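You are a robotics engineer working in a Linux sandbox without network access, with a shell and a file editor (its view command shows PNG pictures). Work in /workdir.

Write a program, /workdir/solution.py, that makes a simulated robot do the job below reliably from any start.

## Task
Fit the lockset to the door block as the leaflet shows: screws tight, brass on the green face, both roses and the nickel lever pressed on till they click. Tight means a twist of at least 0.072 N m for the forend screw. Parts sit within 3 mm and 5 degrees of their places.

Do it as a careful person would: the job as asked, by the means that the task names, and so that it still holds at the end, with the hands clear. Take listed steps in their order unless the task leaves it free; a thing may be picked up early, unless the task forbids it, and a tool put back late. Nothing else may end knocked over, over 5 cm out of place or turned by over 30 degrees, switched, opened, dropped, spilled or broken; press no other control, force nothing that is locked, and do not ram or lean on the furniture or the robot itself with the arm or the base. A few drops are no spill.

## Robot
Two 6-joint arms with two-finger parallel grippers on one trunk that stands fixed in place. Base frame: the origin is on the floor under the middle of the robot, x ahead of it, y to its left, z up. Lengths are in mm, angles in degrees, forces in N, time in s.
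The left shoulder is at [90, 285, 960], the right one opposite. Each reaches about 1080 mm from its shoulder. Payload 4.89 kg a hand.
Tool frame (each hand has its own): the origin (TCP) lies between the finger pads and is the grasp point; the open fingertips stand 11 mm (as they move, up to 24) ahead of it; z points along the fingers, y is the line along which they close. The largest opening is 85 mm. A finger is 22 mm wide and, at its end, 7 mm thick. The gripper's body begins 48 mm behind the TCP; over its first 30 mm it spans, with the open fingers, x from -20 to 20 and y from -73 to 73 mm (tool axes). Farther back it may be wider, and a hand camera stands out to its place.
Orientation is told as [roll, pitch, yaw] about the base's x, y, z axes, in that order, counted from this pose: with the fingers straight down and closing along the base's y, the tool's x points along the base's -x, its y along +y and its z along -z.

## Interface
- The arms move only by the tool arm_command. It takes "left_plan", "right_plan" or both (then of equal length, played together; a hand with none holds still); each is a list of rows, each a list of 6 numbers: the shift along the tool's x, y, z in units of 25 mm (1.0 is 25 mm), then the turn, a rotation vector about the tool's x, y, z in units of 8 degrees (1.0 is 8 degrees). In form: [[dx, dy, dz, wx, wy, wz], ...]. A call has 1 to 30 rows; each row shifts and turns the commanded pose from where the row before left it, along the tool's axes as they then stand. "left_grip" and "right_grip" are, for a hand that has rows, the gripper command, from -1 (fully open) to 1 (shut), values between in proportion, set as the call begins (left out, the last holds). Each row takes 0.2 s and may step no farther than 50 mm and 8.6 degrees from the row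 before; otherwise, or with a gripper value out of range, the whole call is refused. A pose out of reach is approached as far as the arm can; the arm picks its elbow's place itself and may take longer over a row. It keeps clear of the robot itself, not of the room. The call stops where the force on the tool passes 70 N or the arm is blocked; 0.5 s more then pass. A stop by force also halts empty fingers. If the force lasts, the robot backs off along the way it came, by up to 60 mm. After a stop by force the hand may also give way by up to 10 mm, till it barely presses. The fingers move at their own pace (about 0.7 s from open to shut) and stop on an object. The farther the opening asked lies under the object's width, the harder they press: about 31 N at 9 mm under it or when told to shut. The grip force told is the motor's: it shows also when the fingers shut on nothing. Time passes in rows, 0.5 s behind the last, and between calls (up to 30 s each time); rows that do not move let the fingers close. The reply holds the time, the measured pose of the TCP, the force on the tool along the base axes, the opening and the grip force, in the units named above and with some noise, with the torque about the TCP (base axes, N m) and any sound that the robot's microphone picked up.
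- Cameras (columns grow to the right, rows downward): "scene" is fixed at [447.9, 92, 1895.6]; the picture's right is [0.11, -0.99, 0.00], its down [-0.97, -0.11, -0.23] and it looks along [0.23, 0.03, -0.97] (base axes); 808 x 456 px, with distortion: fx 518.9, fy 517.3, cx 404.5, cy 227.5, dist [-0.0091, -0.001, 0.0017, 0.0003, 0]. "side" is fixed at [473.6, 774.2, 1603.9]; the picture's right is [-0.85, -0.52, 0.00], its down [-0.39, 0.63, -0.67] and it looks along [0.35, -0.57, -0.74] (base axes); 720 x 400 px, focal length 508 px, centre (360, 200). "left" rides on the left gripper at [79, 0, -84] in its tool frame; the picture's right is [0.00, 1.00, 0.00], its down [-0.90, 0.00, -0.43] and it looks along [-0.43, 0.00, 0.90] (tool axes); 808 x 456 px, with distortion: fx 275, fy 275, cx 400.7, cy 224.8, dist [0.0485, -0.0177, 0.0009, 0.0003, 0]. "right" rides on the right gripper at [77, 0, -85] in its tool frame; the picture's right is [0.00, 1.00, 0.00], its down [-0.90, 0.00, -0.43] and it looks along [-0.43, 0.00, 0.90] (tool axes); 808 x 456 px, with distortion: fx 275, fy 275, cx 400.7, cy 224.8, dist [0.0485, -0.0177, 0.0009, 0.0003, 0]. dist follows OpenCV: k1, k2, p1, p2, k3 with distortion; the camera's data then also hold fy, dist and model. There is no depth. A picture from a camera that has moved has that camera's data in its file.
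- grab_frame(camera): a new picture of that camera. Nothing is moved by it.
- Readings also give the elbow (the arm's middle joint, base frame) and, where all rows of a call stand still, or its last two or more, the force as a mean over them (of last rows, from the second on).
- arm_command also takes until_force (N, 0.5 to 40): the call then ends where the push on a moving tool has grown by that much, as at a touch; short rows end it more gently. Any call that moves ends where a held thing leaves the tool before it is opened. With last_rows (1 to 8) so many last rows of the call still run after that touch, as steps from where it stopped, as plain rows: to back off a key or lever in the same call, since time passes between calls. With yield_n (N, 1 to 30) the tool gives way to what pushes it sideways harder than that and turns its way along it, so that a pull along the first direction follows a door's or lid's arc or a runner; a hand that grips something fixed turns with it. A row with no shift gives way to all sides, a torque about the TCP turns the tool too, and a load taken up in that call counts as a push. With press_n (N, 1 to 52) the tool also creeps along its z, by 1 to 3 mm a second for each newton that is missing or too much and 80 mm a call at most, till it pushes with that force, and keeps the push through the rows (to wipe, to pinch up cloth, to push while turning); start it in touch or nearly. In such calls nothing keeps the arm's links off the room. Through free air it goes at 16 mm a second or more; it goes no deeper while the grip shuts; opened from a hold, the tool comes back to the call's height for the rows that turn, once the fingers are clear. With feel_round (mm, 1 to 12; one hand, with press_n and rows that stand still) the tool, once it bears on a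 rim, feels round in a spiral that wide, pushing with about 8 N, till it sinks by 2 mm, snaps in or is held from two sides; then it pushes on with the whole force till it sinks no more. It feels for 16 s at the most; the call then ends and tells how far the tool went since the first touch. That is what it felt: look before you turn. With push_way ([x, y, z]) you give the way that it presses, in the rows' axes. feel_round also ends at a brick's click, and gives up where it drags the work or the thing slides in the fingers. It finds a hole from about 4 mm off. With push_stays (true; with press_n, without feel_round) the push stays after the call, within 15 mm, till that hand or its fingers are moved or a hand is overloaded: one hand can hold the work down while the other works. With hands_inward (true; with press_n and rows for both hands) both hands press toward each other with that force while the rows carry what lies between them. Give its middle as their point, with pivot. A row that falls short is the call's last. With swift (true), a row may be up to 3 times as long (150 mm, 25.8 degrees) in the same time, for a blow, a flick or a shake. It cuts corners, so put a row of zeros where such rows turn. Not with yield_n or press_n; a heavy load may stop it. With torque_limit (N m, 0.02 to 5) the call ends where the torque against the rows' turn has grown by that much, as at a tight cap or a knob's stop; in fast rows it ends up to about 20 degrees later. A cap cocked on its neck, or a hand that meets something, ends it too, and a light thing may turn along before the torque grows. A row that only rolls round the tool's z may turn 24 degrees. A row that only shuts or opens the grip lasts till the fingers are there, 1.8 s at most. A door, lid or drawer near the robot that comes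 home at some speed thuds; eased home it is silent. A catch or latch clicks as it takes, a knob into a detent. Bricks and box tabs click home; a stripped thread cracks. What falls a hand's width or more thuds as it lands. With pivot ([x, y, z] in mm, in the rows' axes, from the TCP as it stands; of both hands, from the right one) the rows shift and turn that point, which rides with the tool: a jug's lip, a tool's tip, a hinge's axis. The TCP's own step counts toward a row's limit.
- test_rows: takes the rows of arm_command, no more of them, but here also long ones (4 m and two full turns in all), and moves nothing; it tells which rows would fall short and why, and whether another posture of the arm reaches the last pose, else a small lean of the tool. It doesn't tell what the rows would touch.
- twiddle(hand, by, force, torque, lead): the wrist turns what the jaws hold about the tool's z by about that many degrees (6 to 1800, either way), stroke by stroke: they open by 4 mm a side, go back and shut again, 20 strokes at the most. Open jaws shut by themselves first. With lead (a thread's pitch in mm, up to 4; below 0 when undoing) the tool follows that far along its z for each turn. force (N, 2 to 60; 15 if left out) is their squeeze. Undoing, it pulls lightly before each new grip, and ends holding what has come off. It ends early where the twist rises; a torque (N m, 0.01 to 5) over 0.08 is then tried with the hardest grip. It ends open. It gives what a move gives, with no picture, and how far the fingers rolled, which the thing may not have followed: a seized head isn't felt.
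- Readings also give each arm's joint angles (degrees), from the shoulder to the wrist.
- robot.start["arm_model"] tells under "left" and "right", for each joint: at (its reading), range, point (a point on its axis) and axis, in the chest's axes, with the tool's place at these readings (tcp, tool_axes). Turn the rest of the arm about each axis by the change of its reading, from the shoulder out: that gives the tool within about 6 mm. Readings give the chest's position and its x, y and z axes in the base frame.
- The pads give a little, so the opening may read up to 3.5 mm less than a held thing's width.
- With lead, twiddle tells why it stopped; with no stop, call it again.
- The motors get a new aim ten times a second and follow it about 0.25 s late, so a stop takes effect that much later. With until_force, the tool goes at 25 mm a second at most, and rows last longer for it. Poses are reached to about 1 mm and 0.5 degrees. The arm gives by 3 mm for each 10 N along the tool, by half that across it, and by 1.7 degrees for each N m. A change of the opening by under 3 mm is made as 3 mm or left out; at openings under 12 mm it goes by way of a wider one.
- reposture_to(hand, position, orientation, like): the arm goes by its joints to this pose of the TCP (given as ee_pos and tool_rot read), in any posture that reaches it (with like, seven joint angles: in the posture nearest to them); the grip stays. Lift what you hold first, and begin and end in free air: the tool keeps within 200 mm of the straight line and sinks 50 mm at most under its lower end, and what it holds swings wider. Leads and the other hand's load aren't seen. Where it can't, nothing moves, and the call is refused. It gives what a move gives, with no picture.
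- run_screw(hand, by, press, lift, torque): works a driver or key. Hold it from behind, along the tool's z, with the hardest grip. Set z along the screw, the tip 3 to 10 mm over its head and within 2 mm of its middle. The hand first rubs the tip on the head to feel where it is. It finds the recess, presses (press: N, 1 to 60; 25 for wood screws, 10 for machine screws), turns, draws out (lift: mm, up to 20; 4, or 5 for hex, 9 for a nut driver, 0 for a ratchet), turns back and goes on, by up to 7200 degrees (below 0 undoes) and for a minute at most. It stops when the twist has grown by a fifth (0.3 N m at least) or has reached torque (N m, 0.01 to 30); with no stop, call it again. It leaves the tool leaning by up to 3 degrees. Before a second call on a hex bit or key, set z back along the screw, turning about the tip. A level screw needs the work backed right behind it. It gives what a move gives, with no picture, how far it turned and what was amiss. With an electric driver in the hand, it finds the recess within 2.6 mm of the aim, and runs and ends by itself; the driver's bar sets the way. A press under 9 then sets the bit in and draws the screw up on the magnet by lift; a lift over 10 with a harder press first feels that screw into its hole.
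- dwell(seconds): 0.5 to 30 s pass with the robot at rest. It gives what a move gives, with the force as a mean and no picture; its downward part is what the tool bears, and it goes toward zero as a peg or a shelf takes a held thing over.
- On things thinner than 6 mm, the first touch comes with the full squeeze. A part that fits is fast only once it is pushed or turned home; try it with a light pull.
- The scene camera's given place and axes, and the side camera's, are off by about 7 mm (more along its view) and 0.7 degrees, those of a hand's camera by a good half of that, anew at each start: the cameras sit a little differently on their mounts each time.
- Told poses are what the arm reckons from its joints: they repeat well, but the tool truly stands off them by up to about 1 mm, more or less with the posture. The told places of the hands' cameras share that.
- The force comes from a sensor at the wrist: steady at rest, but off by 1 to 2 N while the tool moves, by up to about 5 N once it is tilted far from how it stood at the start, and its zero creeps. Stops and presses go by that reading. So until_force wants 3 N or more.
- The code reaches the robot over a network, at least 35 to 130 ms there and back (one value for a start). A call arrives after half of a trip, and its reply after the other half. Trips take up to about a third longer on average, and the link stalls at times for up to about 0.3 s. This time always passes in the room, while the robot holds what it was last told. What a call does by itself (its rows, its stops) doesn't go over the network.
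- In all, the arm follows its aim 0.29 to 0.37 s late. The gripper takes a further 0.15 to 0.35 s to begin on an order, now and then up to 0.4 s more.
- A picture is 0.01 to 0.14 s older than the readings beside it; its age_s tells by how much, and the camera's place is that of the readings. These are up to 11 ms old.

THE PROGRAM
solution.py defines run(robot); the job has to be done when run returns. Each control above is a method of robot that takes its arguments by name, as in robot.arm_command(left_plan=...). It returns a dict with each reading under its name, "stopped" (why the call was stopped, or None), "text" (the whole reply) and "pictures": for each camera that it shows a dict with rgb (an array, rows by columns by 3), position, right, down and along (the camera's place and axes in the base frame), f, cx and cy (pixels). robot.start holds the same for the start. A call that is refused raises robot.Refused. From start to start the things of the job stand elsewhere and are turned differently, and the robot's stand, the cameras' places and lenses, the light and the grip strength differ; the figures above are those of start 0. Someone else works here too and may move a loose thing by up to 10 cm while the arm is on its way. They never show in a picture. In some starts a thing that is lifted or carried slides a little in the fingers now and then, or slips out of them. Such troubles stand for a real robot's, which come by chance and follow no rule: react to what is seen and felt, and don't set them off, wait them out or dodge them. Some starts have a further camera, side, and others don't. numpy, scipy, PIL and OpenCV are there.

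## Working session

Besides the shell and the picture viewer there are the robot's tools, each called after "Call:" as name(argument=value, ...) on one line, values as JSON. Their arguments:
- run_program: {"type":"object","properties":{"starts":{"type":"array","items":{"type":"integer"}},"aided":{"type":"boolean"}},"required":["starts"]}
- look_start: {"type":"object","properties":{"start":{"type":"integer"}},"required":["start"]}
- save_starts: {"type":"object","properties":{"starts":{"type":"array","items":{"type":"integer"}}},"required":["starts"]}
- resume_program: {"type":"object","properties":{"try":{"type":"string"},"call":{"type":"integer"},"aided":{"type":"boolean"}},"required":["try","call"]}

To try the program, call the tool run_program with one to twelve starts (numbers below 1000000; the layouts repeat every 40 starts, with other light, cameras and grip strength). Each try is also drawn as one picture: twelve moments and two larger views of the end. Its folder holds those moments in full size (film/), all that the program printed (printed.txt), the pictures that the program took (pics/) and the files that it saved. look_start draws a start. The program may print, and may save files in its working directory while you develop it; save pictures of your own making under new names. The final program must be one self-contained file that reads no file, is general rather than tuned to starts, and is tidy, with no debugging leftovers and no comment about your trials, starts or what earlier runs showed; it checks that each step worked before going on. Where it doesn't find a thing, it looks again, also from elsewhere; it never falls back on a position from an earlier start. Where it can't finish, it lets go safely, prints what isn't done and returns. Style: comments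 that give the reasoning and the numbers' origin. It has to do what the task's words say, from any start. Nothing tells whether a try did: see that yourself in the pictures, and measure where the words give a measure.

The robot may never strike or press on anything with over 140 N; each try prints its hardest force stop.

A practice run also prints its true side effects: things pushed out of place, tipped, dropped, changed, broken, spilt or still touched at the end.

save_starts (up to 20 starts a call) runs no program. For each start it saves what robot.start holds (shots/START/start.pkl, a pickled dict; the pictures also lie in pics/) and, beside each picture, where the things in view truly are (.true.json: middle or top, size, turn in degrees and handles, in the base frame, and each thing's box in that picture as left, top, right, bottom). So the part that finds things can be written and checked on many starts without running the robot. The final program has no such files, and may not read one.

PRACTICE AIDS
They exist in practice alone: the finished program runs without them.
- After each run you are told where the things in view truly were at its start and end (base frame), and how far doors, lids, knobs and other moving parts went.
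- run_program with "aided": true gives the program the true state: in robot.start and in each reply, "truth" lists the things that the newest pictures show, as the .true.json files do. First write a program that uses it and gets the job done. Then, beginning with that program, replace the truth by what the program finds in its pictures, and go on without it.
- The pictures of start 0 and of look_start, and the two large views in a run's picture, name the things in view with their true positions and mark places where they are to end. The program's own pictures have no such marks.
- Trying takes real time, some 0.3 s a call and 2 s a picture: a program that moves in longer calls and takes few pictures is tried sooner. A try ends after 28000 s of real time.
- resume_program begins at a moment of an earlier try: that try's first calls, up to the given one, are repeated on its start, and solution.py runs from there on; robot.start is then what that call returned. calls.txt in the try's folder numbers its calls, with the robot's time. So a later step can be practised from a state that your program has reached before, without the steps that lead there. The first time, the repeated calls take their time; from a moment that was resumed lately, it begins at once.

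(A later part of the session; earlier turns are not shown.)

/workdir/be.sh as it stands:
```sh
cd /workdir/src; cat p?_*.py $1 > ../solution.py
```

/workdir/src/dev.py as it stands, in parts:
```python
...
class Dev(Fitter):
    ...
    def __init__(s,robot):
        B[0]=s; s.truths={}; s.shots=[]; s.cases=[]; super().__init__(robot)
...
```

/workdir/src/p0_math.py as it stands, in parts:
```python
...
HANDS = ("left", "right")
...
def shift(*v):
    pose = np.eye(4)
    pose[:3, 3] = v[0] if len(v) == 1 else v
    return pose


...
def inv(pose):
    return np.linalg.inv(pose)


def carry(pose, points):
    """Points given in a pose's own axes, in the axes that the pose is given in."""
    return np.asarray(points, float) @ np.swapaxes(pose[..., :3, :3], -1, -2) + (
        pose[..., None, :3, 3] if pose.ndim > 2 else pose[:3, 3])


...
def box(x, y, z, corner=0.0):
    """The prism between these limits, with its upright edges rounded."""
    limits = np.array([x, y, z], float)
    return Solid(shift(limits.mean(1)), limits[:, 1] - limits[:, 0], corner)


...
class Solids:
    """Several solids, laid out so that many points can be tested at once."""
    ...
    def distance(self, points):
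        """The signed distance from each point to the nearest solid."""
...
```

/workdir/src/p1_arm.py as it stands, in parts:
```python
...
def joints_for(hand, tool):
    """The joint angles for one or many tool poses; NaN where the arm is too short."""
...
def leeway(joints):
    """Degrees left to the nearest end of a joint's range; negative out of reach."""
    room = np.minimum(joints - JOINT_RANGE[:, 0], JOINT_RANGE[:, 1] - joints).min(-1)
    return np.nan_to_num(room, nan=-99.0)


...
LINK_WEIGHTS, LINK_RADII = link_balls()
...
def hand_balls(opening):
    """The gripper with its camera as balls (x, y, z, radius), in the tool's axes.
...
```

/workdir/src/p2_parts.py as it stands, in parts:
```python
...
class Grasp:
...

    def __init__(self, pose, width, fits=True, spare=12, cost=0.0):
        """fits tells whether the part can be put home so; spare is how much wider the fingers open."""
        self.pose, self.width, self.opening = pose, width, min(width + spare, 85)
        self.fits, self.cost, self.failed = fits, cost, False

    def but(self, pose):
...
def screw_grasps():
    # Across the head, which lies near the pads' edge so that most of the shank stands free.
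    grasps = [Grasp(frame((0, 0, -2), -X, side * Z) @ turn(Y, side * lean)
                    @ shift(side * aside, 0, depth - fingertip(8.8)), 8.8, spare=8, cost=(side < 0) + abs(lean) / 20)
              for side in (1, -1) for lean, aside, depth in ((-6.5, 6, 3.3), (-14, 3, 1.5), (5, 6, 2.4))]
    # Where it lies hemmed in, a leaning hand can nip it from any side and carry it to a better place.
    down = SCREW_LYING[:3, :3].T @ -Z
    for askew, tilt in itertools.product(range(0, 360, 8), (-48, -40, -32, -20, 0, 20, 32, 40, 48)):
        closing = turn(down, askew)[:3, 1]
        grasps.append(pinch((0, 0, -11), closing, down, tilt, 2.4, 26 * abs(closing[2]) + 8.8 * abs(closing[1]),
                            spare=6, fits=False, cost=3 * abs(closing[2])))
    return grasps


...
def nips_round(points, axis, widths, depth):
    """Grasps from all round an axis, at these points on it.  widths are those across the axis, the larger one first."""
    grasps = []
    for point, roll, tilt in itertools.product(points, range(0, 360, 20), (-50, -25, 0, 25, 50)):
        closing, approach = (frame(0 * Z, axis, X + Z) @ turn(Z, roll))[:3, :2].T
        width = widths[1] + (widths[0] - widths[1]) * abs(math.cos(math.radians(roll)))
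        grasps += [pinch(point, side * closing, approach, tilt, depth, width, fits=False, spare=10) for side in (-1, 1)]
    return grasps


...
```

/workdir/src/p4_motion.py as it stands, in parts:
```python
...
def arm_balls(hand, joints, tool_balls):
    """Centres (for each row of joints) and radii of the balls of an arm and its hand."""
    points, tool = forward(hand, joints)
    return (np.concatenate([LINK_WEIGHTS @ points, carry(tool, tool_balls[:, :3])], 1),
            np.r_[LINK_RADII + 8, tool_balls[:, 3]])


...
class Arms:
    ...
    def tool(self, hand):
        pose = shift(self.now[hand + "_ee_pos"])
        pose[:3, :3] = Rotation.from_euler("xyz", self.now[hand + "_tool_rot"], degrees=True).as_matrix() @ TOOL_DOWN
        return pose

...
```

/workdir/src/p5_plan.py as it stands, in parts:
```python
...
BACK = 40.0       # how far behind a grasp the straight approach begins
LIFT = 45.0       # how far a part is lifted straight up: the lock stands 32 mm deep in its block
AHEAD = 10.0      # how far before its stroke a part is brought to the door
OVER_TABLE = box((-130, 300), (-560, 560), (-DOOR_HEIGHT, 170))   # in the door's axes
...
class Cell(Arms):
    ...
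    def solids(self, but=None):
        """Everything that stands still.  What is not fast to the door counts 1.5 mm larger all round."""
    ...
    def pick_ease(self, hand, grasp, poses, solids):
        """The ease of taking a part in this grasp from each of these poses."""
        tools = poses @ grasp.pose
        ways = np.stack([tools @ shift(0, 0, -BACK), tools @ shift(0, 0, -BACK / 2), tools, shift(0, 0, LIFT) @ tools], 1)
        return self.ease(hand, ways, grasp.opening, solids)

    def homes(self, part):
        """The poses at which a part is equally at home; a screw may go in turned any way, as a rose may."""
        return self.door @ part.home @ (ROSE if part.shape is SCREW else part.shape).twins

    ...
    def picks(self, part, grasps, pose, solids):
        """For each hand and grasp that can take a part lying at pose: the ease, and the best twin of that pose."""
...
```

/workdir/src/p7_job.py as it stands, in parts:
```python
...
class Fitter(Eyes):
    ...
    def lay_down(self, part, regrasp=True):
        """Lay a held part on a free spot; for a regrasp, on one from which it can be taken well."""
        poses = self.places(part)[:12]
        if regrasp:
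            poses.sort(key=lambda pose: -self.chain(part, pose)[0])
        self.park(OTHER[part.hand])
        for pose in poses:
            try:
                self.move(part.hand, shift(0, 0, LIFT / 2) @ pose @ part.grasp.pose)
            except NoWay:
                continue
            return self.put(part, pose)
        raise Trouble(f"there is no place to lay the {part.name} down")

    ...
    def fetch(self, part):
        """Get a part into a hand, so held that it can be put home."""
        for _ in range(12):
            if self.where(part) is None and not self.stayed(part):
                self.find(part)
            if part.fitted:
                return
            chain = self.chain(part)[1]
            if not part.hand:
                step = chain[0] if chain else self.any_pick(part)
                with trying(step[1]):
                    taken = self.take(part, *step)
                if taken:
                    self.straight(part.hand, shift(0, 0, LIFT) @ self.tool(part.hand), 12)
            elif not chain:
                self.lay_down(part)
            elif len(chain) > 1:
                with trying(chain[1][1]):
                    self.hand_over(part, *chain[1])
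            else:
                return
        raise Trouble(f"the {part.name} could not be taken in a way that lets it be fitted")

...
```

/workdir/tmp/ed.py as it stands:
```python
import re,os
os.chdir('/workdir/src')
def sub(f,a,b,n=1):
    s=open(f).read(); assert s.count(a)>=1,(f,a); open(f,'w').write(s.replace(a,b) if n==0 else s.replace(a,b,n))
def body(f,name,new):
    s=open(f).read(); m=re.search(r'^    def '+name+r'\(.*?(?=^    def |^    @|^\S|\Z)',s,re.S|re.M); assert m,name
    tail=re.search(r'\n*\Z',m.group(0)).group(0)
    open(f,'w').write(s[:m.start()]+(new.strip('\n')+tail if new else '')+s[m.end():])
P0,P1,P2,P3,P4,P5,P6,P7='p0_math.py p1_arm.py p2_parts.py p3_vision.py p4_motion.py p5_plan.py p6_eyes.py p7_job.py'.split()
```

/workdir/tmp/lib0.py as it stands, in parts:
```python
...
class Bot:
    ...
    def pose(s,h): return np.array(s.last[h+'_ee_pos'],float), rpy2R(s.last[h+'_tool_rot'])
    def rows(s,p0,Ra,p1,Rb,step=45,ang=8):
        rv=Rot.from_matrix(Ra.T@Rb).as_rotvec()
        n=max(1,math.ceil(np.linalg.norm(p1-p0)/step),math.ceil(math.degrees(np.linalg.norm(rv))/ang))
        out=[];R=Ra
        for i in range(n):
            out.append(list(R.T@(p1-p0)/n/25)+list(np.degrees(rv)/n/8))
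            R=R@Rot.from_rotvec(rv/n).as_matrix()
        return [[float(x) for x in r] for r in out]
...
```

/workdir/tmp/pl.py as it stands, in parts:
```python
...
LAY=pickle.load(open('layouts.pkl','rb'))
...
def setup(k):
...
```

```bash
cd /workdir/tmp; cat > pk.py <<'EOF'
from pl import *
import pl
full=pl.DRIVERS
for k in [7,8,13,14,17,22,23,29,31,33,35]:
    b=setup(k); P=b.parts; P[0].pose=b.homes(P[0])[0]; P[0].fitted=True; out=f'{k}: tb {b.furniture[1].pose is not None}'
    for name,D in (('full',full),('none',box((0,1),(0,1),(0,1)))):
        pl.DRIVERS=D
        for p in P[1:3]:
            pk=b.picks(p,p.grasps,p.pose,b.solids(p)); out+=f' {name} {len(pk)}/{max([v[0] for v in pk.values()],default=0):.0f}'
    print(out,[carry(inv(b.door),p.pose[:3,3])[:2].round() for p in P[1:3]],[p.pose[:2,3].round() for p in P[1:3]])
EOF
python pk.py
```

```text
7: tb True full 1/0 full 331/22 none 1/0 none 331/22 [array([162.,   5.]), array([-90., 101.])] [array([932.,  35.]), array([681., 132.])]
8: tb True full 2/7 full 84/22 none 12/12 none 136/22 [array([ 155., -106.]), array([ -39., -306.])] [array([976., -76.]), array([ 781., -276.])]
13: tb True full 58/22 full 384/22 none 58/22 none 384/22 [array([-66.,  70.]), array([-160.,   60.])] [array([705.,  50.]), array([610.,  40.])]
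14: tb True full 12/22 full 192/22 none 12/22 none 210/22 [array([-8., 71.]), array([ -12., -100.])] [array([763.,  50.]), array([ 758., -122.])]
17: tb False full 11/21 full 429/22 none 11/21 none 429/22 [array([168., -31.]), array([-136., -346.])] [array([938.,  50.]), array([ 634., -266.])]
22: tb True full 28/16 full 221/22 none 35/19 none 230/22 [array([208., -26.]), array([  38., -108.])] [array([928.,   4.]), array([758., -78.])]
23: tb False full 4/12 full 371/22 none 4/12 none 371/22 [array([166., -18.]), array([-110.,  103.])] [array([986., -37.]), array([710.,  84.])]
29: tb False full 6/11 full 274/22 none 6/11 none 274/22 [array([173., -45.]), array([-105.,  113.])] [array([993.,  36.]), array([715., 193.])]
31: tb True full 12/14 full 443/22 none 19/14 none 443/22 [array([ 176., -126.]), array([-106., -433.])] [array([896.,   4.]), array([ 614., -303.])]
33: tb True full 8/21 full 212/22 none 15/22 none 239/22 [array([102., -80.]), array([ -31., -103.])] [array([872., -50.]), array([739., -72.])]
35: tb True full 224/22 full 4/6 none 383/22 none 4/6 [array([   1., -180.]), array([150., -63.])] [array([686.,  21.]), array([874.,  -1.])]
```

```bash
cd /workdir/tmp; cat > pk2.py <<'EOF'
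from pl import *
import pl
k,i=int(sys.argv[1]),int(sys.argv[2])
b=setup(k); P=b.parts; P[0].pose=b.homes(P[0])[0]; P[0].fitted=True; p=P[i]
print({n:[(t['centre'],t['yaw']) for t in v] for n,v in LAY[k][1].items()}); print(LAY[k][0][:3,3])
S=b.solids(p); rows=[]
for h in HANDS:
  for gi,g in enumerate(p.grasps):
    t=p.pose@g.pose; W=np.array([t@shift(0,0,-BACK),t@shift(0,0,-BACK/2),t,shift(0,0,LIFT)@t]); J=joints_for(h,W); lw=leeway(J).min()
    if lw>-5:
        c,r=arm_balls(h,J,hand_balls(g.opening)); D=np.array([Solids([s]).distance(c)-r for s in S]); D[:,:,:7]=99; D[:,:,len(LINK_RADII):len(LINK_RADII)+18]*=10
        si,wi,bi=np.unravel_index(D.argmin(),D.shape)
        rows.append((min(lw,6+2*D.min()),h,gi,round(lw,1),round(D.min(),1),'way',wi,'ball',bi,'solid',si,S[si].size.round(),t[:3,2].round(2),round(g.width,1)))
for r in sorted(rows,key=lambda r:-r[0])[:14]: print(*r[1:])
print(len(LINK_RADII))
EOF
python pk2.py 7 1; python pk2.py 23 1 | tail -15;  python pk2.py 35 2 | tail -15
```

```text
right 95 17.4 3.3 way 3 ball 54 solid 3 [240.  44. 112.] [ 0.27  0.69 -0.67] 27.3
right 94 11.1 0.1 way 3 ball 56 solid 3 [240.  44. 112.] [ 0.23  0.6  -0.77] 27.3
right 286 4.2 3.5 way 3 ball 51 solid 3 [240.  44. 112.] [ 0.19  0.61 -0.77] 27.2
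right 86 4.2 9.0 way 3 ball 54 solid 3 [240.  44. 112.] [ 0.17  0.72 -0.67] 27.1
right 294 21.5 -3.6 way 2 ball 69 solid 2 [2750. 6000.  720.] [ 0.31  0.67 -0.67] 27.2
right 285 12.1 -3.6 way 2 ball 69 solid 2 [2750. 6000.  720.] [ 0.22  0.71 -0.67] 27.2
right 295 15.9 -4.0 way 3 ball 57 solid 3 [240.  44. 112.] [ 0.27  0.58 -0.77] 27.2
right 104 24.8 -5.0 way 2 ball 22 solid 21 [29. 13. 19.] [ 0.36  0.65 -0.67] 27.0
right 303 27.5 -7.6 way 2 ball 22 solid 21 [29. 13. 19.] [ 0.4   0.62 -0.67] 26.6
right 103 19.6 -8.0 way 3 ball 56 solid 3 [240.  44. 112.] [ 0.31  0.56 -0.77] 27.0
right 113 27.5 -10.1 way 3 ball 56 solid 3 [240.  44. 112.] [ 0.45  0.59 -0.67] 26.1
right 296 3.4 -11.5 way 3 ball 57 solid 3 [240.  44. 112.] [ 0.22  0.48 -0.85] 27.2
right 304 22.6 -12.1 way 3 ball 57 solid 3 [240.  44. 112.] [ 0.35  0.54 -0.77] 26.6
right 312 31.8 -14.5 way 3 ball 57 solid 3 [240.  44. 112.] [ 0.49  0.56 -0.67] 26.1
30Traceback (most recent call last):
  File "/workdir/tmp/pk2.py", line 5, in <module>
    print({n:[(t['centre'],t['yaw']) for t in v] for n,v in LAY[k][1].items()}); print(LAY[k][0][:3,3])
                           ~^^^^^^^
KeyError: 'yaw'
Traceback (most recent call last):
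  File "/workdir/tmp/pk2.py", line 5, in <module>
    print({n:[(t['centre'],t['yaw']) for t in v] for n,v in LAY[k][1].items()}); print(LAY[k][0][:3,3])
                           ~^^^^^^^
KeyError: 'yaw'
```

```bash
cd /workdir/tmp; sed -i "s/t\['yaw'\]) for t in v/t.get('yaw')) for t in v/" pk2.py; python pk2.py 7 1 | head -2;  python pk2.py 23 1 ;  python pk2.py 35 2; python pk2.py 8 1
```

```text
{'mortise lock': [([863.0, 147.0, 780.0], -97.0)], 'brass lever': [([668.0, 289.0, 729.0], 11.0)], 'thumbturn cylinder': [([808.0, -204.0, 757.0], -43.0)], 'forend screw': [([922.0, 41.0, 723.0], 150.0), ([669.0, 132.0, 723.0], 179.0)], 'brass rose': [([857.0, 389.0, 725.0], -144.0)], 'nickel rose': [([605.0, -138.0, 725.0], -179.0)], 'nickel lever': [([659.0, -354.0, 729.0], -83.0)], 'slotted block': [([863.0, 147.0, 742.0], -97.0)], 'drilled block': [([680.0, -150.0, 729.0], -90.0)], 'cross screwdriver': [([949.0, -339.0, 821.0], -95.0)], 'electric cross screwdriver': [([955.0, -256.0, 879.0], -95.0)], 'way bar (green end pushed in: it drives in; red: o': [([951.0, -256.0, 828.0], None)], 'tool block': [([953.0, -298.0, 755.0], -95.0)]}
[770.46  30.31 900.05]
{'mortise lock': [([920.0, 152.0, 780.0], -83.0)], 'brass lever': [([753.0, 251.0, 729.0], -1.0)], 'thumbturn cylinder': [([810.0, -224.0, 757.0], 134.0)], 'forend screw': [([995.0, -45.0, 723.0], -39.0), ([699.0, 80.0, 723.0], -162.0)], 'brass rose': [([876.0, 338.0, 725.0], 48.0)], 'nickel rose': [([820.0, -130.0, 725.0], 134.0)], 'nickel lever': [([748.0, -400.0, 729.0], -117.0)]}
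[820.  -19.6 900. ]
right 95 17.4 3.3 way 3 ball 54 solid 3 [240.  44. 112.] [ 0.27  0.69 -0.67] 27.3
right 94 11.1 0.1 way 3 ball 56 solid 3 [240.  44. 112.] [ 0.23  0.6  -0.77] 27.3
right 286 4.2 3.5 way 3 ball 51 solid 3 [240.  44. 112.] [ 0.19  0.61 -0.77] 27.2
right 86 4.2 9.0 way 3 ball 54 solid 3 [240.  44. 112.] [ 0.17  0.72 -0.67] 27.1
right 294 21.5 -3.6 way 2 ball 69 solid 2 [2750. 6000.  720.] [ 0.31  0.67 -0.67] 27.2
right 285 12.1 -3.6 way 2 ball 69 solid 2 [2750. 6000.  720.] [ 0.22  0.71 -0.67] 27.2
right 295 15.9 -4.0 way 3 ball 57 solid 3 [240.  44. 112.] [ 0.27  0.58 -0.77] 27.2
right 104 24.8 -5.0 way 2 ball 22 solid 21 [29. 13. 19.] [ 0.36  0.65 -0.67] 27.0
right 303 27.5 -7.6 way 2 ball 22 solid 21 [29. 13. 19.] [ 0.4   0.62 -0.67] 26.6
right 103 19.6 -8.0 way 3 ball 56 solid 3 [240.  44. 112.] [ 0.31  0.56 -0.77] 27.0
right 113 27.5 -10.1 way 3 ball 56 solid 3 [240.  44. 112.] [ 0.45  0.59 -0.67] 26.1
right 296 3.4 -11.5 way 3 ball 57 solid 3 [240.  44. 112.] [ 0.22  0.48 -0.85] 27.2
right 304 22.6 -12.1 way 3 ball 57 solid 3 [240.  44. 112.] [ 0.35  0.54 -0.77] 26.6
right 312 31.8 -14.5 way 3 ball 57 solid 3 [240.  44. 112.] [ 0.49  0.56 -0.67] 26.1
30
{'mortise lock': [([981.0, 191.0, 780.0], -136.0)], 'brass lever': [([939.0, 371.0, 729.0], -44.0)], 'thumbturn cylinder': [([446.0, -111.0, 757.0], -53.0)], 'forend screw': [([697.0, 25.0, 723.0], 21.0), ([864.0, 5.0, 723.0], 148.0)], 'brass rose': [([1105.0, 238.0, 725.0], -124.0)], 'nickel rose': [([673.0, 226.0, 725.0], 112.0)], 'nickel lever': [([578.0, -69.0, 729.0], -138.0)], 'cross screwdriver': [([705.0, -110.0, 821.0], -162.0)], 'electric cross screwdriver': [([784.0, -83.0, 879.0], -162.0)], 'way bar (green end pushed in: it drives in; red: o': [([783.0, -79.0, 828.0], None)], 'slotted block':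 [([981.0, 191.0, 742.0], -136.0)], 'drilled block': [([622.0, 85.0, 729.0], -135.0)], 'electric cross screwdriver shaft': [([784.0, -84.0, 775.0], None)], 'tool block': [([744.0, -98.0, 755.0], -162.0)], 'tape measure': [([771.0, -474.0, 753.0], -122.0)]}
[812.44 149.36 899.99]
left 343 14.1 0.1 way 2 ball 66 solid 3 [240.  44. 112.] [ 0.  0. -1.] 27.1
left 352 14.1 -1.7 way 0 ball 63 solid 3 [240.  44. 112.] [ 0.  0. -1.] 26.3
left 334 14.1 -1.8 way 0 ball 69 solid 3 [240.  44. 112.] [ 0.  0. -1.] 27.3
left 46 14.1 -2.7 way 2 ball 57 solid 30 [193.  73.  73.] [ 0.  0. -1.] 21.2
left 0 -0.3 -2.0 way 0 ball 63 solid 3 [240.  44. 112.] [ 0. -0. -1.] 8.8
left 3 -0.3 -2.0 way 0 ball 64 solid 3 [240.  44. 112.] [ 0. -0. -1.] 8.8
left 361 14.1 -4.2 way 0 ball 63 solid 3 [240.  44. 112.] [ 0.  0. -1.] 25.1
left 55 14.1 -4.8 way 0 ball 67 solid 3 [240.  44. 112.] [ 0.  0. -1.] 23.3
left 37 14.1 -7.1 way 2 ball 57 solid 30 [193.  73.  73.] [ 0.  0. -1.] 18.5
left 226 14.1 -7.8 way 0 ball 64 solid 3 [240.  44. 112.] [ 0.  0. -1.] 14.0
left 235 14.1 -8.3 way 2 ball 56 solid 30 [193.  73.  73.] [ 0.  0. -1.] 17.1
left 28 14.1 -8.4 way 2 ball 57 solid 30 [193.  73.  73.] [ 0.  0. -1.] 15.6
left 19 13.2 -8.6 way 0 ball 63 solid 3 [240.  44. 112.] [ 0.  0. -1.] 12.3
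left 64 14.1 -9.5 way 0 ball 67 solid 3 [240.  44. 112.] [ 0.  0. -1.] 25.1
30
{'mortise lock': [([917.0, 208.0, 780.0], -105.0)], 'brass lever': [([726.0, 224.0, 729.0], -30.0)], 'thumbturn cylinder': [([782.0, -110.0, 757.0], -6.0)], 'forend screw': [([983.0, -86.0, 723.0], -53.0), ([771.0, -282.0, 723.0], -149.0)], 'brass rose': [([784.0, 414.0, 725.0], 147.0)], 'nickel rose': [([637.0, -73.0, 725.0], -145.0)], 'nickel lever': [([760.0, -370.0, 729.0], -77.0)], 'electric cross screwdriver': [([863.0, -278.0, 879.0], -94.0)], 'cross screwdriver': [([859.0, -362.0, 821.0], -94.0)], 'way bar (green end pushed in: it drives in; red: o': [([859.0, -278.0, 828.0], None)], 'electric cross screwdriver shaft': [([864.0, -278.0, 775.0], None)], 'tool block': [([862.0, -321.0, 755.0], -94.0)], 'drilled block': [([730.0, -150.0, 729.0], -90.0)], 'slotted block': [([917.0, 208.0, 742.0], -105.0)]}
[820.46  29.94 899.94]
right 167 10.1 1.8 way 2 ball 20 solid 21 [29. 13. 19.] [ 0.73 -0.12 -0.67] 24.3
right 175 19.8 -2.2 way 0 ball 58 solid 3 [240.  44. 112.] [ 0.61 -0.19 -0.77] 22.3
right 366 34.3 -3.4 way 2 ball 69 solid 2 [2750. 6000.  720.] [ 0.72 -0.17 -0.67] 23.3
right 357 35.9 -3.5 way 2 ball 69 solid 2 [2750. 6000.  720.] [ 0.74 -0.06 -0.67] 25.1
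right 367 32.0 -4.3 way 3 ball 18 solid 33 [184. 100. 170.] [ 0.63 -0.14 -0.77] 23.3
right 183 17.7 -5.4 way 3 ball 18 solid 33 [184. 100. 170.] [ 0.48 -0.22 -0.85] 19.9
right 158 3.0 -5.6 way 3 ball 18 solid 33 [184. 100. 170.] [ 0.74 -0.01 -0.67] 25.8
right 376 26.9 -9.4 way 1 ball 29 solid 3 [240.  44. 112.] [ 0.6  -0.23 -0.77] 21.2
right 166 11.8 -10.4 way 3 ball 18 solid 33 [184. 100. 170.] [ 0.63 -0.1  -0.77] 24.3
right 377 20.9 -11.3 way 3 ball 18 solid 33 [184. 100. 170.] [ 0.49 -0.19 -0.85] 21.2
right 348 37.1 -13.3 way 0 ball 69 solid 19 [42. 28.  6.] [ 0.74  0.04 -0.67] 26.3
right 176 17.6 -14.1 way 2 ball 27 solid 3 [240.  44. 112.] [ 0.71 -0.22 -0.67] 22.3
right 149 -3.8 -14.7 way 3 ball 18 solid 33 [184. 100. 170.] [ 0.74  0.09 -0.67] 26.8
right 192 8.9 -15.1 way 2 ball 29 solid 3 [240.  44. 112.] [ 0.44 -0.29 -0.85] 17.1
30
```

```bash
cd /workdir/tmp; python pk2.py 7 1 | tail -15; cat > ds.py <<'EOF'
from pl import *
known={'mortise lock','brass lever','thumbturn cylinder','forend screw','brass rose','nickel rose','nickel lever','slotted block','drilled block','cross screwdriver','electric cross screwdriver','electric cross screwdriver shaft','tool block','leaflet'}
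for k in range(40):
    D,T=LAY[k]
    o=[(n,carry(inv(D),t['centre']).round(),t.get('size')) for n,v in T.items() for t in v if n not in known and not n.startswith('way bar')]
    if o: print(k,o)
EOF
python ds.py
```

```text
left 85 18.8 -3.0 way 3 ball 55 solid 3 [240.  44. 112.] [-0.04 -0.64 -0.77] 27.1
left 94 -1.0 2.0 way 3 ball 55 solid 3 [240.  44. 112.] [-0.13 -0.63 -0.77] 27.3
left 76 28.8 -8.3 way 3 ball 55 solid 3 [240.  44. 112.] [ 0.04 -0.64 -0.77] 26.3
left 84 15.2 -9.1 way 3 ball 55 solid 3 [240.  44. 112.] [-0.04 -0.53 -0.85] 27.1
left 95 -2.9 -9.1 way 2 ball 67 solid 34 [153.  63.  47.] [-0.15 -0.73 -0.67] 27.3
left 68 31.9 -9.9 way 2 ball 67 solid 34 [153.  63.  47.] [ 0.15 -0.73 -0.67] 25.1
left 77 30.3 -9.9 way 2 ball 67 solid 34 [153.  63.  47.] [ 0.05 -0.74 -0.67] 26.3
left 86 20.6 -10.0 way 2 ball 67 solid 34 [153.  63.  47.] [-0.05 -0.74 -0.67] 27.1
left 287 8.2 -10.5 way 2 ball 69 solid 34 [153.  63.  47.] [-0.07 -0.52 -0.85] 27.2
left 278 20.4 -11.7 way 3 ball 50 solid 3 [240.  44. 112.] [ 0.   -0.53 -0.85] 26.8
left 67 35.9 -13.8 way 3 ball 55 solid 3 [240.  44. 112.] [ 0.13 -0.63 -0.77] 25.1
left 59 34.8 -13.8 way 3 ball 55 solid 3 [240.  44. 112.] [ 0.25 -0.7  -0.67] 23.3
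left 75 24.7 -14.4 way 3 ball 55 solid 3 [240.  44. 112.] [ 0.04 -0.53 -0.85] 26.3
left 288 -4.7 -15.8 way 3 ball 50 solid 3 [240.  44. 112.] [-0.05 -0.34 -0.94] 27.2
30
18 [('tape measure', array([ 411., -470., -147.]), [72.0, 32.0, 67.0])]
34 [('tape measure', array([ 410., -469., -147.]), [72.0, 32.0, 67.0])]
35 [('tape measure', array([ 411., -471., -147.]), [72.0, 32.0, 67.0])]
```

```bash
cd /workdir/tmp; cat > e10.py <<'EOF'
from ed import *
sub(P2,'''    def __init__(self, pose, width, fits=True, spare=12, cost=0.0):
        """fits tells whether the part can be put home so; spare is how much wider the fingers open."""
        self.pose, self.width, self.opening = pose, width, min(width + spare, 85)
        self.fits, self.cost, self.failed = fits, cost, False
''','''    def __init__(self, pose, width, fits=True, spare=12, cost=0.0, lift=45.0):
        """fits tells whether the part can be put home so; spare is how much wider the fingers open.

        lift is how far it is raised straight up at first: the lock stands 32 mm deep in its block.
        """
        self.pose, self.width, self.opening = pose, width, min(width + spare, 85)
        self.fits, self.cost, self.lift, self.failed = fits, cost, lift, False
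''')
sub(P2,"spare=6, fits=False, cost=3 * abs(closing[2])))","spare=6, fits=False, cost=3 * abs(closing[2]), lift=14))")
sub(P2,"fits=False, spare=10) for side in (-1, 1)]","fits=False, spare=10, lift=20)\n                   for side in (-1, 1)]")
sub(P5,"LIFT = 45.0       # how far a part is lifted straight up: the lock stands 32 mm deep in its block\n","")
sub(P5,"tools, shift(0, 0, LIFT) @ tools], 1)","tools,\n                         shift(0, 0, grasp.lift) @ tools], 1)")
sub(P7,"shift(0, 0, LIFT / 2) @ pose","shift(0, 0, 22) @ pose")
sub(P7,"shift(0, 0, LIFT) @ self.tool(part.hand), 12)","shift(0, 0, part.grasp.lift) @ self.tool(part.hand), 12)")
EOF
python e10.py; grep -n "LIFT" ../src/p*.py; python pk.py; cd ..; sh be.sh dev.py; ls runs/053_start29 | head -30
```

```text
7: tb True full 2/6 full 331/22 none 2/6 none 331/22 [array([162.,   5.]), array([-90., 101.])] [array([932.,  35.]), array([681., 132.])]
8: tb True full 2/7 full 84/22 none 12/12 none 136/22 [array([ 155., -106.]), array([ -39., -306.])] [array([976., -76.]), array([ 781., -276.])]
13: tb True full 58/22 full 384/22 none 58/22 none 384/22 [array([-66.,  70.]), array([-160.,   60.])] [array([705.,  50.]), array([610.,  40.])]
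14: tb True full 12/22 full 192/22 none 12/22 none 210/22 [array([-8., 71.]), array([ -12., -100.])] [array([763.,  50.]), array([ 758., -122.])]
17: tb False full 14/21 full 429/22 none 14/21 none 429/22 [array([168., -31.]), array([-136., -346.])] [array([938.,  50.]), array([ 634., -266.])]
22: tb True full 29/16 full 221/22 none 36/20 none 230/22 [array([208., -26.]), array([  38., -108.])] [array([928.,   4.]), array([758., -78.])]
23: tb False full 4/12 full 371/22 none 4/12 none 371/22 [array([166., -18.]), array([-110.,  103.])] [array([986., -37.]), array([710.,  84.])]
29: tb False full 6/11 full 274/22 none 6/11 none 274/22 [array([173., -45.]), array([-105.,  113.])] [array([993.,  36.]), array([715., 193.])]
31: tb True full 12/14 full 443/22 none 19/15 none 443/22 [array([ 176., -126.]), array([-106., -433.])] [array([896.,   4.]), array([ 614., -303.])]
33: tb True full 8/21 full 212/22 none 15/22 none 239/22 [array([102., -80.]), array([ -31., -103.])] [array([872., -50.]), array([739., -72.])]
35: tb True full 223/22 full 4/6 none 383/22 none 4/6 [array([   1., -180.]), array([150., -63.])] [array([686.,  21.]), array([874.,  -1.])]
calls.txt
dump.pkl
film
film.png
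log.txt
pics
printed.txt
solution.py
state1044.pkl
state1099.pkl
state1121.pkl
state1144.pkl
state1202.pkl
state1257.pkl
state362.pkl
state517.pkl
state56.pkl
state77.pkl
state946.pkl
```

Call:
run_program(starts=[29,7,8,23], aided=true)

```text
start 29: the program ran to its end; ended at 1905 s after 862 calls; force stops 0; side effects: none; picture: runs/057_start29/film.png
truly, at the start (base frame, mm): mortise lock middle [892.0, 269.0, 780.0], turned -99.0 degrees; brass lever middle [717.0, 349.0, 729.0], turned -5.0 degrees; thumbturn cylinder middle [695.0, 132.0, 757.0], turned -130.0 degrees; forend screw middle [983.0, 42.0, 723.0], turned 148.0 degrees; forend screw middle [716.0, 205.0, 723.0], turned 84.0 degrees; brass rose middle [981.0, 162.0, 725.0], turned -161.0 degrees; nickel rose middle [893.0, 174.0, 725.0], turned -167.0 degrees; nickel lever middle [841.0, -295.0, 729.0], turned -127.0 degrees; drilled block middle [730.0, -100.0, 729.0], turned -90.0 degrees
truly, at the end (base frame, mm): mortise lock middle [820.0, 80.0, 869.0], turned -90.0 degrees; brass lever middle [850.0, 97.0, 797.0], turned -98.0 degrees; thumbturn cylinder middle [793.0, 67.0, 842.0], turned 90.0 degrees; forend screw middle [888.0, 80.0, 892.0], turned -100.0 degrees; forend screw middle [752.0, 80.0, 892.0], turned 120.0 degrees; brass rose middle [850.0, 107.0, 843.0], turned 0.0 degrees; nickel rose middle [850.0, 53.0, 843.0], turned 180.0 degrees; nickel lever middle [850.0, 19.0, 797.0], turned -2.0 degrees
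truly, parts that move: way bar (green end pushed in: it drives in; red: o slides from -5 (shut) to 5 (open) mm: 5 at the start, 5 to 5 on the way, 5 at the end; electric cross screwdriver shaft turns from 0 (shut) to 360 (open) degrees: -0 at the start, -0 to -0 on the way, -0 at the end
Trouble: there is no free way for the right hand.
LEFT [] time 1904.8 calls 861 pics 85 cpu 62
OFF [] grip 32.5

start 7: the program ran to its end; ended at 1896 s after 852 calls; force stops 0; side effects: lk lever in is still touched; picture: runs/057_start7/film.png
truly, at the start (base frame, mm): mortise lock middle [863.0, 147.0, 780.0], turned -97.0 degrees; brass lever middle [668.0, 289.0, 729.0], turned 11.0 degrees; thumbturn cylinder middle [808.0, -204.0, 757.0], turned -43.0 degrees; forend screw middle [922.0, 41.0, 723.0], turned 150.0 degrees; forend screw middle [669.0, 132.0, 723.0], turned 179.0 degrees; brass rose middle [857.0, 389.0, 725.0], turned -144.0 degrees; nickel rose middle [605.0, -138.0, 725.0], turned -179.0 degrees; nickel lever middle [659.0, -354.0, 729.0], turned -83.0 degrees
truly, at the end (base frame, mm): mortise lock middle [770.0, 30.0, 869.0], turned -90.0 degrees; brass lever middle [800.0, 46.0, 797.0], turned -94.0 degrees; thumbturn cylinder middle [743.0, 17.0, 842.0], turned 90.0 degrees; forend screw middle [838.0, 30.0, 892.0], turned 69.0 degrees; forend screw middle [702.0, 30.0, 892.0], turned 58.0 degrees; brass rose middle [800.0, 57.0, 843.0], turned 180.0 degrees; nickel rose middle [800.0, 3.0, 843.0], turned 180.0 degrees; nickel lever middle [801.0, -66.0, 798.0], turned -104.0 degrees; drilled block middle [680.0, -150.0, 729.0], turned -90.0 degrees; way bar (green end pushed in: it drives in; red: o middle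 [951.0, -256.0, 828.0], slid to 5.0 (shut -5.0, open 5.0); electric cross screwdriver middle [955.0, -256.0, 879.0], turned -95.0 degrees; electric cross screwdriver shaft middle [956.0, -256.0, 775.0], turned to -0.0 degrees (shut 0.0, open 360.0); slotted block middle [893.0, 150.0, 742.0], turned -95.0 degrees; tool block middle [953.0, -298.0, 755.0], turned -95.0 degrees; cross screwdriver middle [949.0, -339.0, 821.0], turned -95.0 degrees
truly, parts that move: way bar (green end pushed in: it drives in; red: o slides from -5 (shut) to 5 (open) mm: 5 at the start, 5 to 5 on the way, 5 at the end; electric cross screwdriver shaft turns from 0 (shut) to 360 (open) degrees: -0 at the start, -0 to -0 on the way, -0 at the end
Trouble: there is no free way for the left hand.
Trouble: there is no free way for the left hand.
Trouble: there is no free way for the left hand.
Trouble: there is no free way for the left hand.
Trouble: there is no free way for the left hand.
Trouble: there is no free way for the left hand.
Trouble: there is no free way for the left hand.
Trouble: there is no free way for the left hand.
Trouble: there is no free way for the left hand.
Trouble: there is no free way for the left hand.
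Trouble: there is no free way for the left hand.
Trouble: there is no free way for the left hand.
Trouble: there is no free way for the left hand.
Trouble: there is no free way for the left hand.
Trouble: there is no free way for the left hand.
Trouble: there is no place to lay the nickel lever down.
Trouble: there is no place to lay the nickel lever down.
Trouble: there is no place to lay the nickel lever down.
LEFT ['nickel lever'] time 1895.9 calls 851 pics 94 cpu 96
OFF ['nickel leverE[-0.7 36.1 -0. ]'] grip 39.6

start 8: the program ran to its end; ended at 1950 s after 880 calls; force stops 0; side effects: none; picture: runs/057_start8/film.png
truly, at the start (base frame, mm): mortise lock middle [917.0, 208.0, 780.0], turned -105.0 degrees; brass lever middle [726.0, 224.0, 729.0], turned -30.0 degrees; thumbturn cylinder middle [782.0, -110.0, 757.0], turned -6.0 degrees; forend screw middle [983.0, -86.0, 723.0], turned -53.0 degrees; forend screw middle [771.0, -282.0, 723.0], turned -149.0 degrees; brass rose middle [784.0, 414.0, 725.0], turned 147.0 degrees; nickel rose middle [637.0, -73.0, 725.0], turned -145.0 degrees; nickel lever middle [760.0, -370.0, 729.0], turned -77.0 degrees; electric cross screwdriver middle [863.0, -278.0, 879.0], turned -94.0 degrees; cross screwdriver middle [859.0, -362.0, 821.0], turned -94.0 degrees; way bar (green end pushed in: it drives in; red: o middle [859.0, -278.0, 828.0], slid to 5.0 (shut -5.0, open 5.0); electric cross screwdriver shaft middle [864.0, -278.0, 775.0], turned to -0.0 degrees (shut 0.0, open 360.0); tool block middle [862.0, -321.0, 755.0], turned -94.0 degrees; drilled block middle [730.0, -150.0, 729.0], turned -90.0 degrees
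truly, at the end (base frame, mm): mortise lock middle [820.0, 30.0, 869.0], turned -90.0 degrees; brass lever middle [850.0, 47.0, 797.0], turned -90.0 degrees; thumbturn cylinder middle [793.0, 17.0, 842.0], turned 90.0 degrees; forend screw middle [888.0, 30.0, 892.0], turned 109.0 degrees; forend screw middle [752.0, 30.0, 892.0], turned -151.0 degrees; brass rose middle [850.0, 57.0, 843.0], turned 180.0 degrees; nickel rose middle [850.0, 3.0, 843.0], turned 180.0 degrees; nickel lever middle [849.0, -31.0, 797.0], turned -103.0 degrees
truly, parts that move: way bar (green end pushed in: it drives in; red: o slides from -5 (shut) to 5 (open) mm: 5 at the start, 5 to 5 on the way, 5 at the end; electric cross screwdriver shaft turns from 0 (shut) to 360 (open) degrees: -0 at the start, -0 to -0 on the way, -0 at the end
Trouble: the nickel lever has slipped out of the left hand.
LEFT [] time 1949.8 calls 879 pics 87 cpu 81
OFF [] grip 37.6

start 23: the program ran to its end; ended at 710 s after 221 calls; force stops 0; side effects: none; picture: runs/057_start23/film.png
truly, at the start (base frame, mm): mortise lock middle [920.0, 152.0, 780.0], turned -83.0 degrees; brass lever middle [753.0, 251.0, 729.0], turned -1.0 degrees; thumbturn cylinder middle [810.0, -224.0, 757.0], turned 134.0 degrees; forend screw middle [995.0, -45.0, 723.0], turned -39.0 degrees; forend screw middle [699.0, 80.0, 723.0], turned -162.0 degrees; brass rose middle [876.0, 338.0, 725.0], turned 48.0 degrees; nickel rose middle [820.0, -130.0, 725.0], turned 134.0 degrees; nickel lever middle [748.0, -400.0, 729.0], turned -117.0 degrees
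truly, at the end (base frame, mm): mortise lock middle [820.0, -20.0, 869.0], turned -90.0 degrees; brass lever middle [753.0, 251.0, 729.0], turned -1.0 degrees; thumbturn cylinder middle [810.0, -224.0, 757.0], turned 134.0 degrees; forend screw middle [995.0, -45.0, 723.0], turned -39.0 degrees; forend screw middle [699.0, 80.0, 723.0], turned -162.0 degrees; brass rose middle [876.0, 338.0, 725.0], turned 48.0 degrees; nickel rose middle [820.0, -130.0, 725.0], turned 134.0 degrees; nickel lever middle [748.0, -400.0, 729.0], turned -117.0 degrees
truly, parts that move: way bar (green end pushed in: it drives in; red: o slides from -5 (shut) to 5 (open) mm: 5 at the start, 5 to 5 on the way, 5 at the end; electric cross screwdriver shaft turns from 0 (shut) to 360 (open) degrees: -0 at the start, -0 to -0 on the way, -0 at the end
Trouble: no hand can get at the far forend screw.
Trouble: no hand can get at the far forend screw.
Trouble: no hand can get at the far forend screw.
Trouble: no hand can get at the far forend screw.
Trouble: no hand can get at the far forend screw.
Trouble: no hand can get at the far forend screw.
Trouble: no hand can get at the far forend screw.
Trouble: no hand can get at the far forend screw.
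Trouble: no hand can get at the far forend screw.
Trouble: no hand can get at the far forend screw.
Trouble: no hand can get at the far forend screw.
Trouble: no hand can get at the far forend screw.
LEFT ['far forend screw', 'near forend screw', 'nickel rose', 'thumbturn cylinder', 'brass rose', 'brass lever', 'nickel lever'] time 710.0 calls 220 pics 82 cpu 113
OFF ['far forend screwE[-107.    23.9  168.5]', 'near forend screwE[  53.  -100.9  168.5]', 'nickel roseE[ 29.9  81.8 118. ]', 'thumbturn cylinderE[-17.1 189.9  86. ]', 'brass roseE[ -26. -332.  118.]', 'brass leverE[  97.  -255.5   68.5]', 'nickel leverE[101.9 319.1  68.5]'] grip 35.9
```

```bash
cd /workdir; grep -n "nickel lever" runs/057_start7/log.txt | head -5; W=200 ./lg 057_start7 790 860 | head -70; echo; W=200 ./lg 057_start29 0 900 | grep -B6 -A3 "no free way" | head -40
```

```text
19:  52    154  seek nickel lever 22 None 
397: 638   1417   refit nickel lever c27 [pic36r] Fit([ 680.1 -305.   729.7] 0.85 n102) E[ 0.4 -0.1 -0.1]
423: 659   1462   refit nickel lever c36 [pic41r] Fit([ 680.8 -306.2  728.2] 0.79 n89) E[-0.3 -0.7 -0.8]
506: 751   1665 > fit_part nickel lever
507: 751   1665  > clear_way nickel lever
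 790 1761 gauge c75 [pic73r] 0.82 n181 step [-1.4 0.4 0.2 -0.2 0.6 -0.3] rel [26.7 2.5 218.8 99.1 58.6 -29.9] E[-1.2 -0.3 0.6]
 794 1769 gauge c76 [pic74r pic75l] 0.74 n333 step [1.6 -0.2 -2.7 0.4 -0.8 0.2] rel [26.9 5.7 218.7 99.1 58. -31. ] E[1.2 -0.2 0.8]
 799 1777 chain 11.8 lr
 799 1777 > hand_over nickel lever right G(w19 z[1.0, 0.0, 0.0] f1) [802.8 -220. 816.4]
 801 1779 gauge c77 [pic76l] 0.71 n250 step [-1.3 -0.2 -0.3 0.3 0.4 1. ] rel [26.2 3.2 218.9 100.3 57.7 -29.6] E[1.5 -0.7 0.7]
 804 1780 gauge c78 [pic77l pic78r] 0.68 n356 step [0.2 0. -0.1 -0.9 -0. -0.3] rel [26.5 3.2 218.8 99.3 58.1 -29.3] E[1.5 -0.7 1.3]
 809 1788 chain 22.0 r
 809 1788 > insert nickel lever
 814 1807 gauge c81 [pic79l pic80r] 0.73 n333 step [-0.1 -0.8 1.9 -0.1 0.1 -0.3] rel [-1. -0. 38.3 -0.2 0.5 0.2] E[0.4 0.1 -1.2]
 814 1807 ! aim there is no free way for the left hand
 814 1807 ! insert there is no free way for the left hand
 814 1807 ! fit_part there is no free way for the left hand
 814 1807 > fit_part nickel lever
 814 1807 chain 22.0 r
 814 1807 > insert nickel lever
 818 1812 gauge c84 [pic81l pic82r] 0.72 n327 step [-0.2 0.1 -0.2 0.1 0.1 0. ] rel [1.4 0.6 36.3 -0.1 -0. 0.2] E[-0. -0.2 -1.4]
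 818 1812 ! aim there is no free way for the left hand
 818 1812 ! insert there is no free way for the left hand
 818 1812 ! fit_part there is no free way for the left hand
 818 1812 > fit_part nickel lever
 818 1812 chain 1.8 rlr
 818 1812 > hand_over nickel lever left G(w19 z[0.0, 1.0, 0.0] f0) [802.8 -220. 816.4]
 820 1820 gauge c85 [pic83r] 0.83 n177 step [-1.6 -0.5 0.2 -0.1 0.6 0.1] rel [25.6 2.5 218.4 99.4 58.6 -29.5] E[-1. 0. 1.5]
 824 1828 gauge c86 [pic84r pic85l] 0.72 n334 step [1.4 -0. -2.1 0. -0.7 0.1] rel [26. 4.9 218.6 99.3 58.1 -30. ] E[0.9 -0.3 1.2]
 829 1836 chain 11.8 lr
 829 1836 > hand_over nickel lever right G(w19 z[1.0, 0.0, 0.0] f1) [802.8 -220. 816.4]
 831 1838 gauge c87 [pic86l] 0.71 n241 step [0.3 0.1 -0.5 0.4 0.4 0.4] rel [27.5 3.3 218.2 99.9 58.6 -30.3] E[0.7 -0.5 1.1]
 834 1839 gauge c88 [pic87l pic88r] 0.68 n349 step [0.3 0.8 -0.1 -0.3 -0.1 -0.4] rel [28.2 3.5 218.4 99.5 58.8 -30.4] E[0.8 -0.7 0.5]
 839 1847 chain 22.0 r
 839 1847 > insert nickel lever
 844 1866 gauge c91 [pic89l pic90r] 0.75 n332 step [-0.1 -0.6 2.4 0. -0.1 -0.3] rel [-0.6 -0.3 39.3 -0.1 0.2 -0. ] E[-0.1 -0.1 -0.5]
 844 1866 ! aim there is no free way for the left hand
 844 1866 ! insert there is no free way for the left hand
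 844 1866 ! fit_part there is no free way for the left hand
 844 1866 > fit_part nickel lever
 844 1866 chain 22.0 r
 844 1866 > insert nickel lever
 848 1871 gauge c94 [pic91l pic92r] 0.71 n326 step [0.6 -0.2 -0.7 0.2 -0.1 0.1] rel [1.4 1.3 35.7 -0.2 0.1 0.2] E[0.8 0.4 -1.4]
 848 1871 ! aim there is no free way for the left hand
 848 1871 ! insert there is no free way for the left hand
 848 1871 ! fit_part there is no free way for the left hand
 848 1871 > lay_down nickel lever
 848 1871 ! lay_down there is no free way for the left hand
 848 1871 > lay_down nickel lever
 848 1871 ! lay_down there is no free way for the left hand
 848 1871 > lay_down nickel lever
 848 1871 ! lay_down there is no free way for the left hand
 848 1871 > put_back
 850 1891 refit slotted block c95 [pic93l] Fit([894.2 149.2 720.3] 0.96 n166) E[1.2 -0.3 0.3]
 850 1891 > lay_down nickel lever
 851 1896 ! lay_down there is no place to lay the nickel lever down
 851 1896 > lay_down nickel lever
 851 1896 ! lay_down there is no place to lay the nickel lever down
 851 1896 > lay_down nickel lever
 851 1896 ! lay_down there is no place to lay the nickel lever down

 656 1413 > take thumbturn cylinder left G(w28 z[0.0, 0.94, -0.34] f1) [694.9 133. 766.5]
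 658 1419 refit drilled block c47 [pic41l] Fit([591.9 5.5 719.8] 0.57 n146) E[-138.1 105.5 -0.2]
 658 1419 refit thumbturn cylinder c48 [pic41l] Fit([695.6 133.1 767.2] 0.80 n139) E[0.6 1.1 1.2]
 662 1426 chain 2.5 l
 662 1426 > insert thumbturn cylinder
 667 1440 gauge c51 [pic42r pic43l] 0.75 n320 step [-0.5 0.7 -2.6 -0.3 -0.2 0.1] rel [0.3 1.3 58. -0.4 -0.1 0.1] E[0.4 0.7 -0.1]
 667 1440 ! aim there is no free way for the right hand
 667 1440 ! insert there is no free way for the right hand
 667 1440 ! fit_part there is no free way for the right hand
 667 1440 > fit_part thumbturn cylinder
 667 1440 chain 1.8 l
 667 1440 > insert thumbturn cylinder
```

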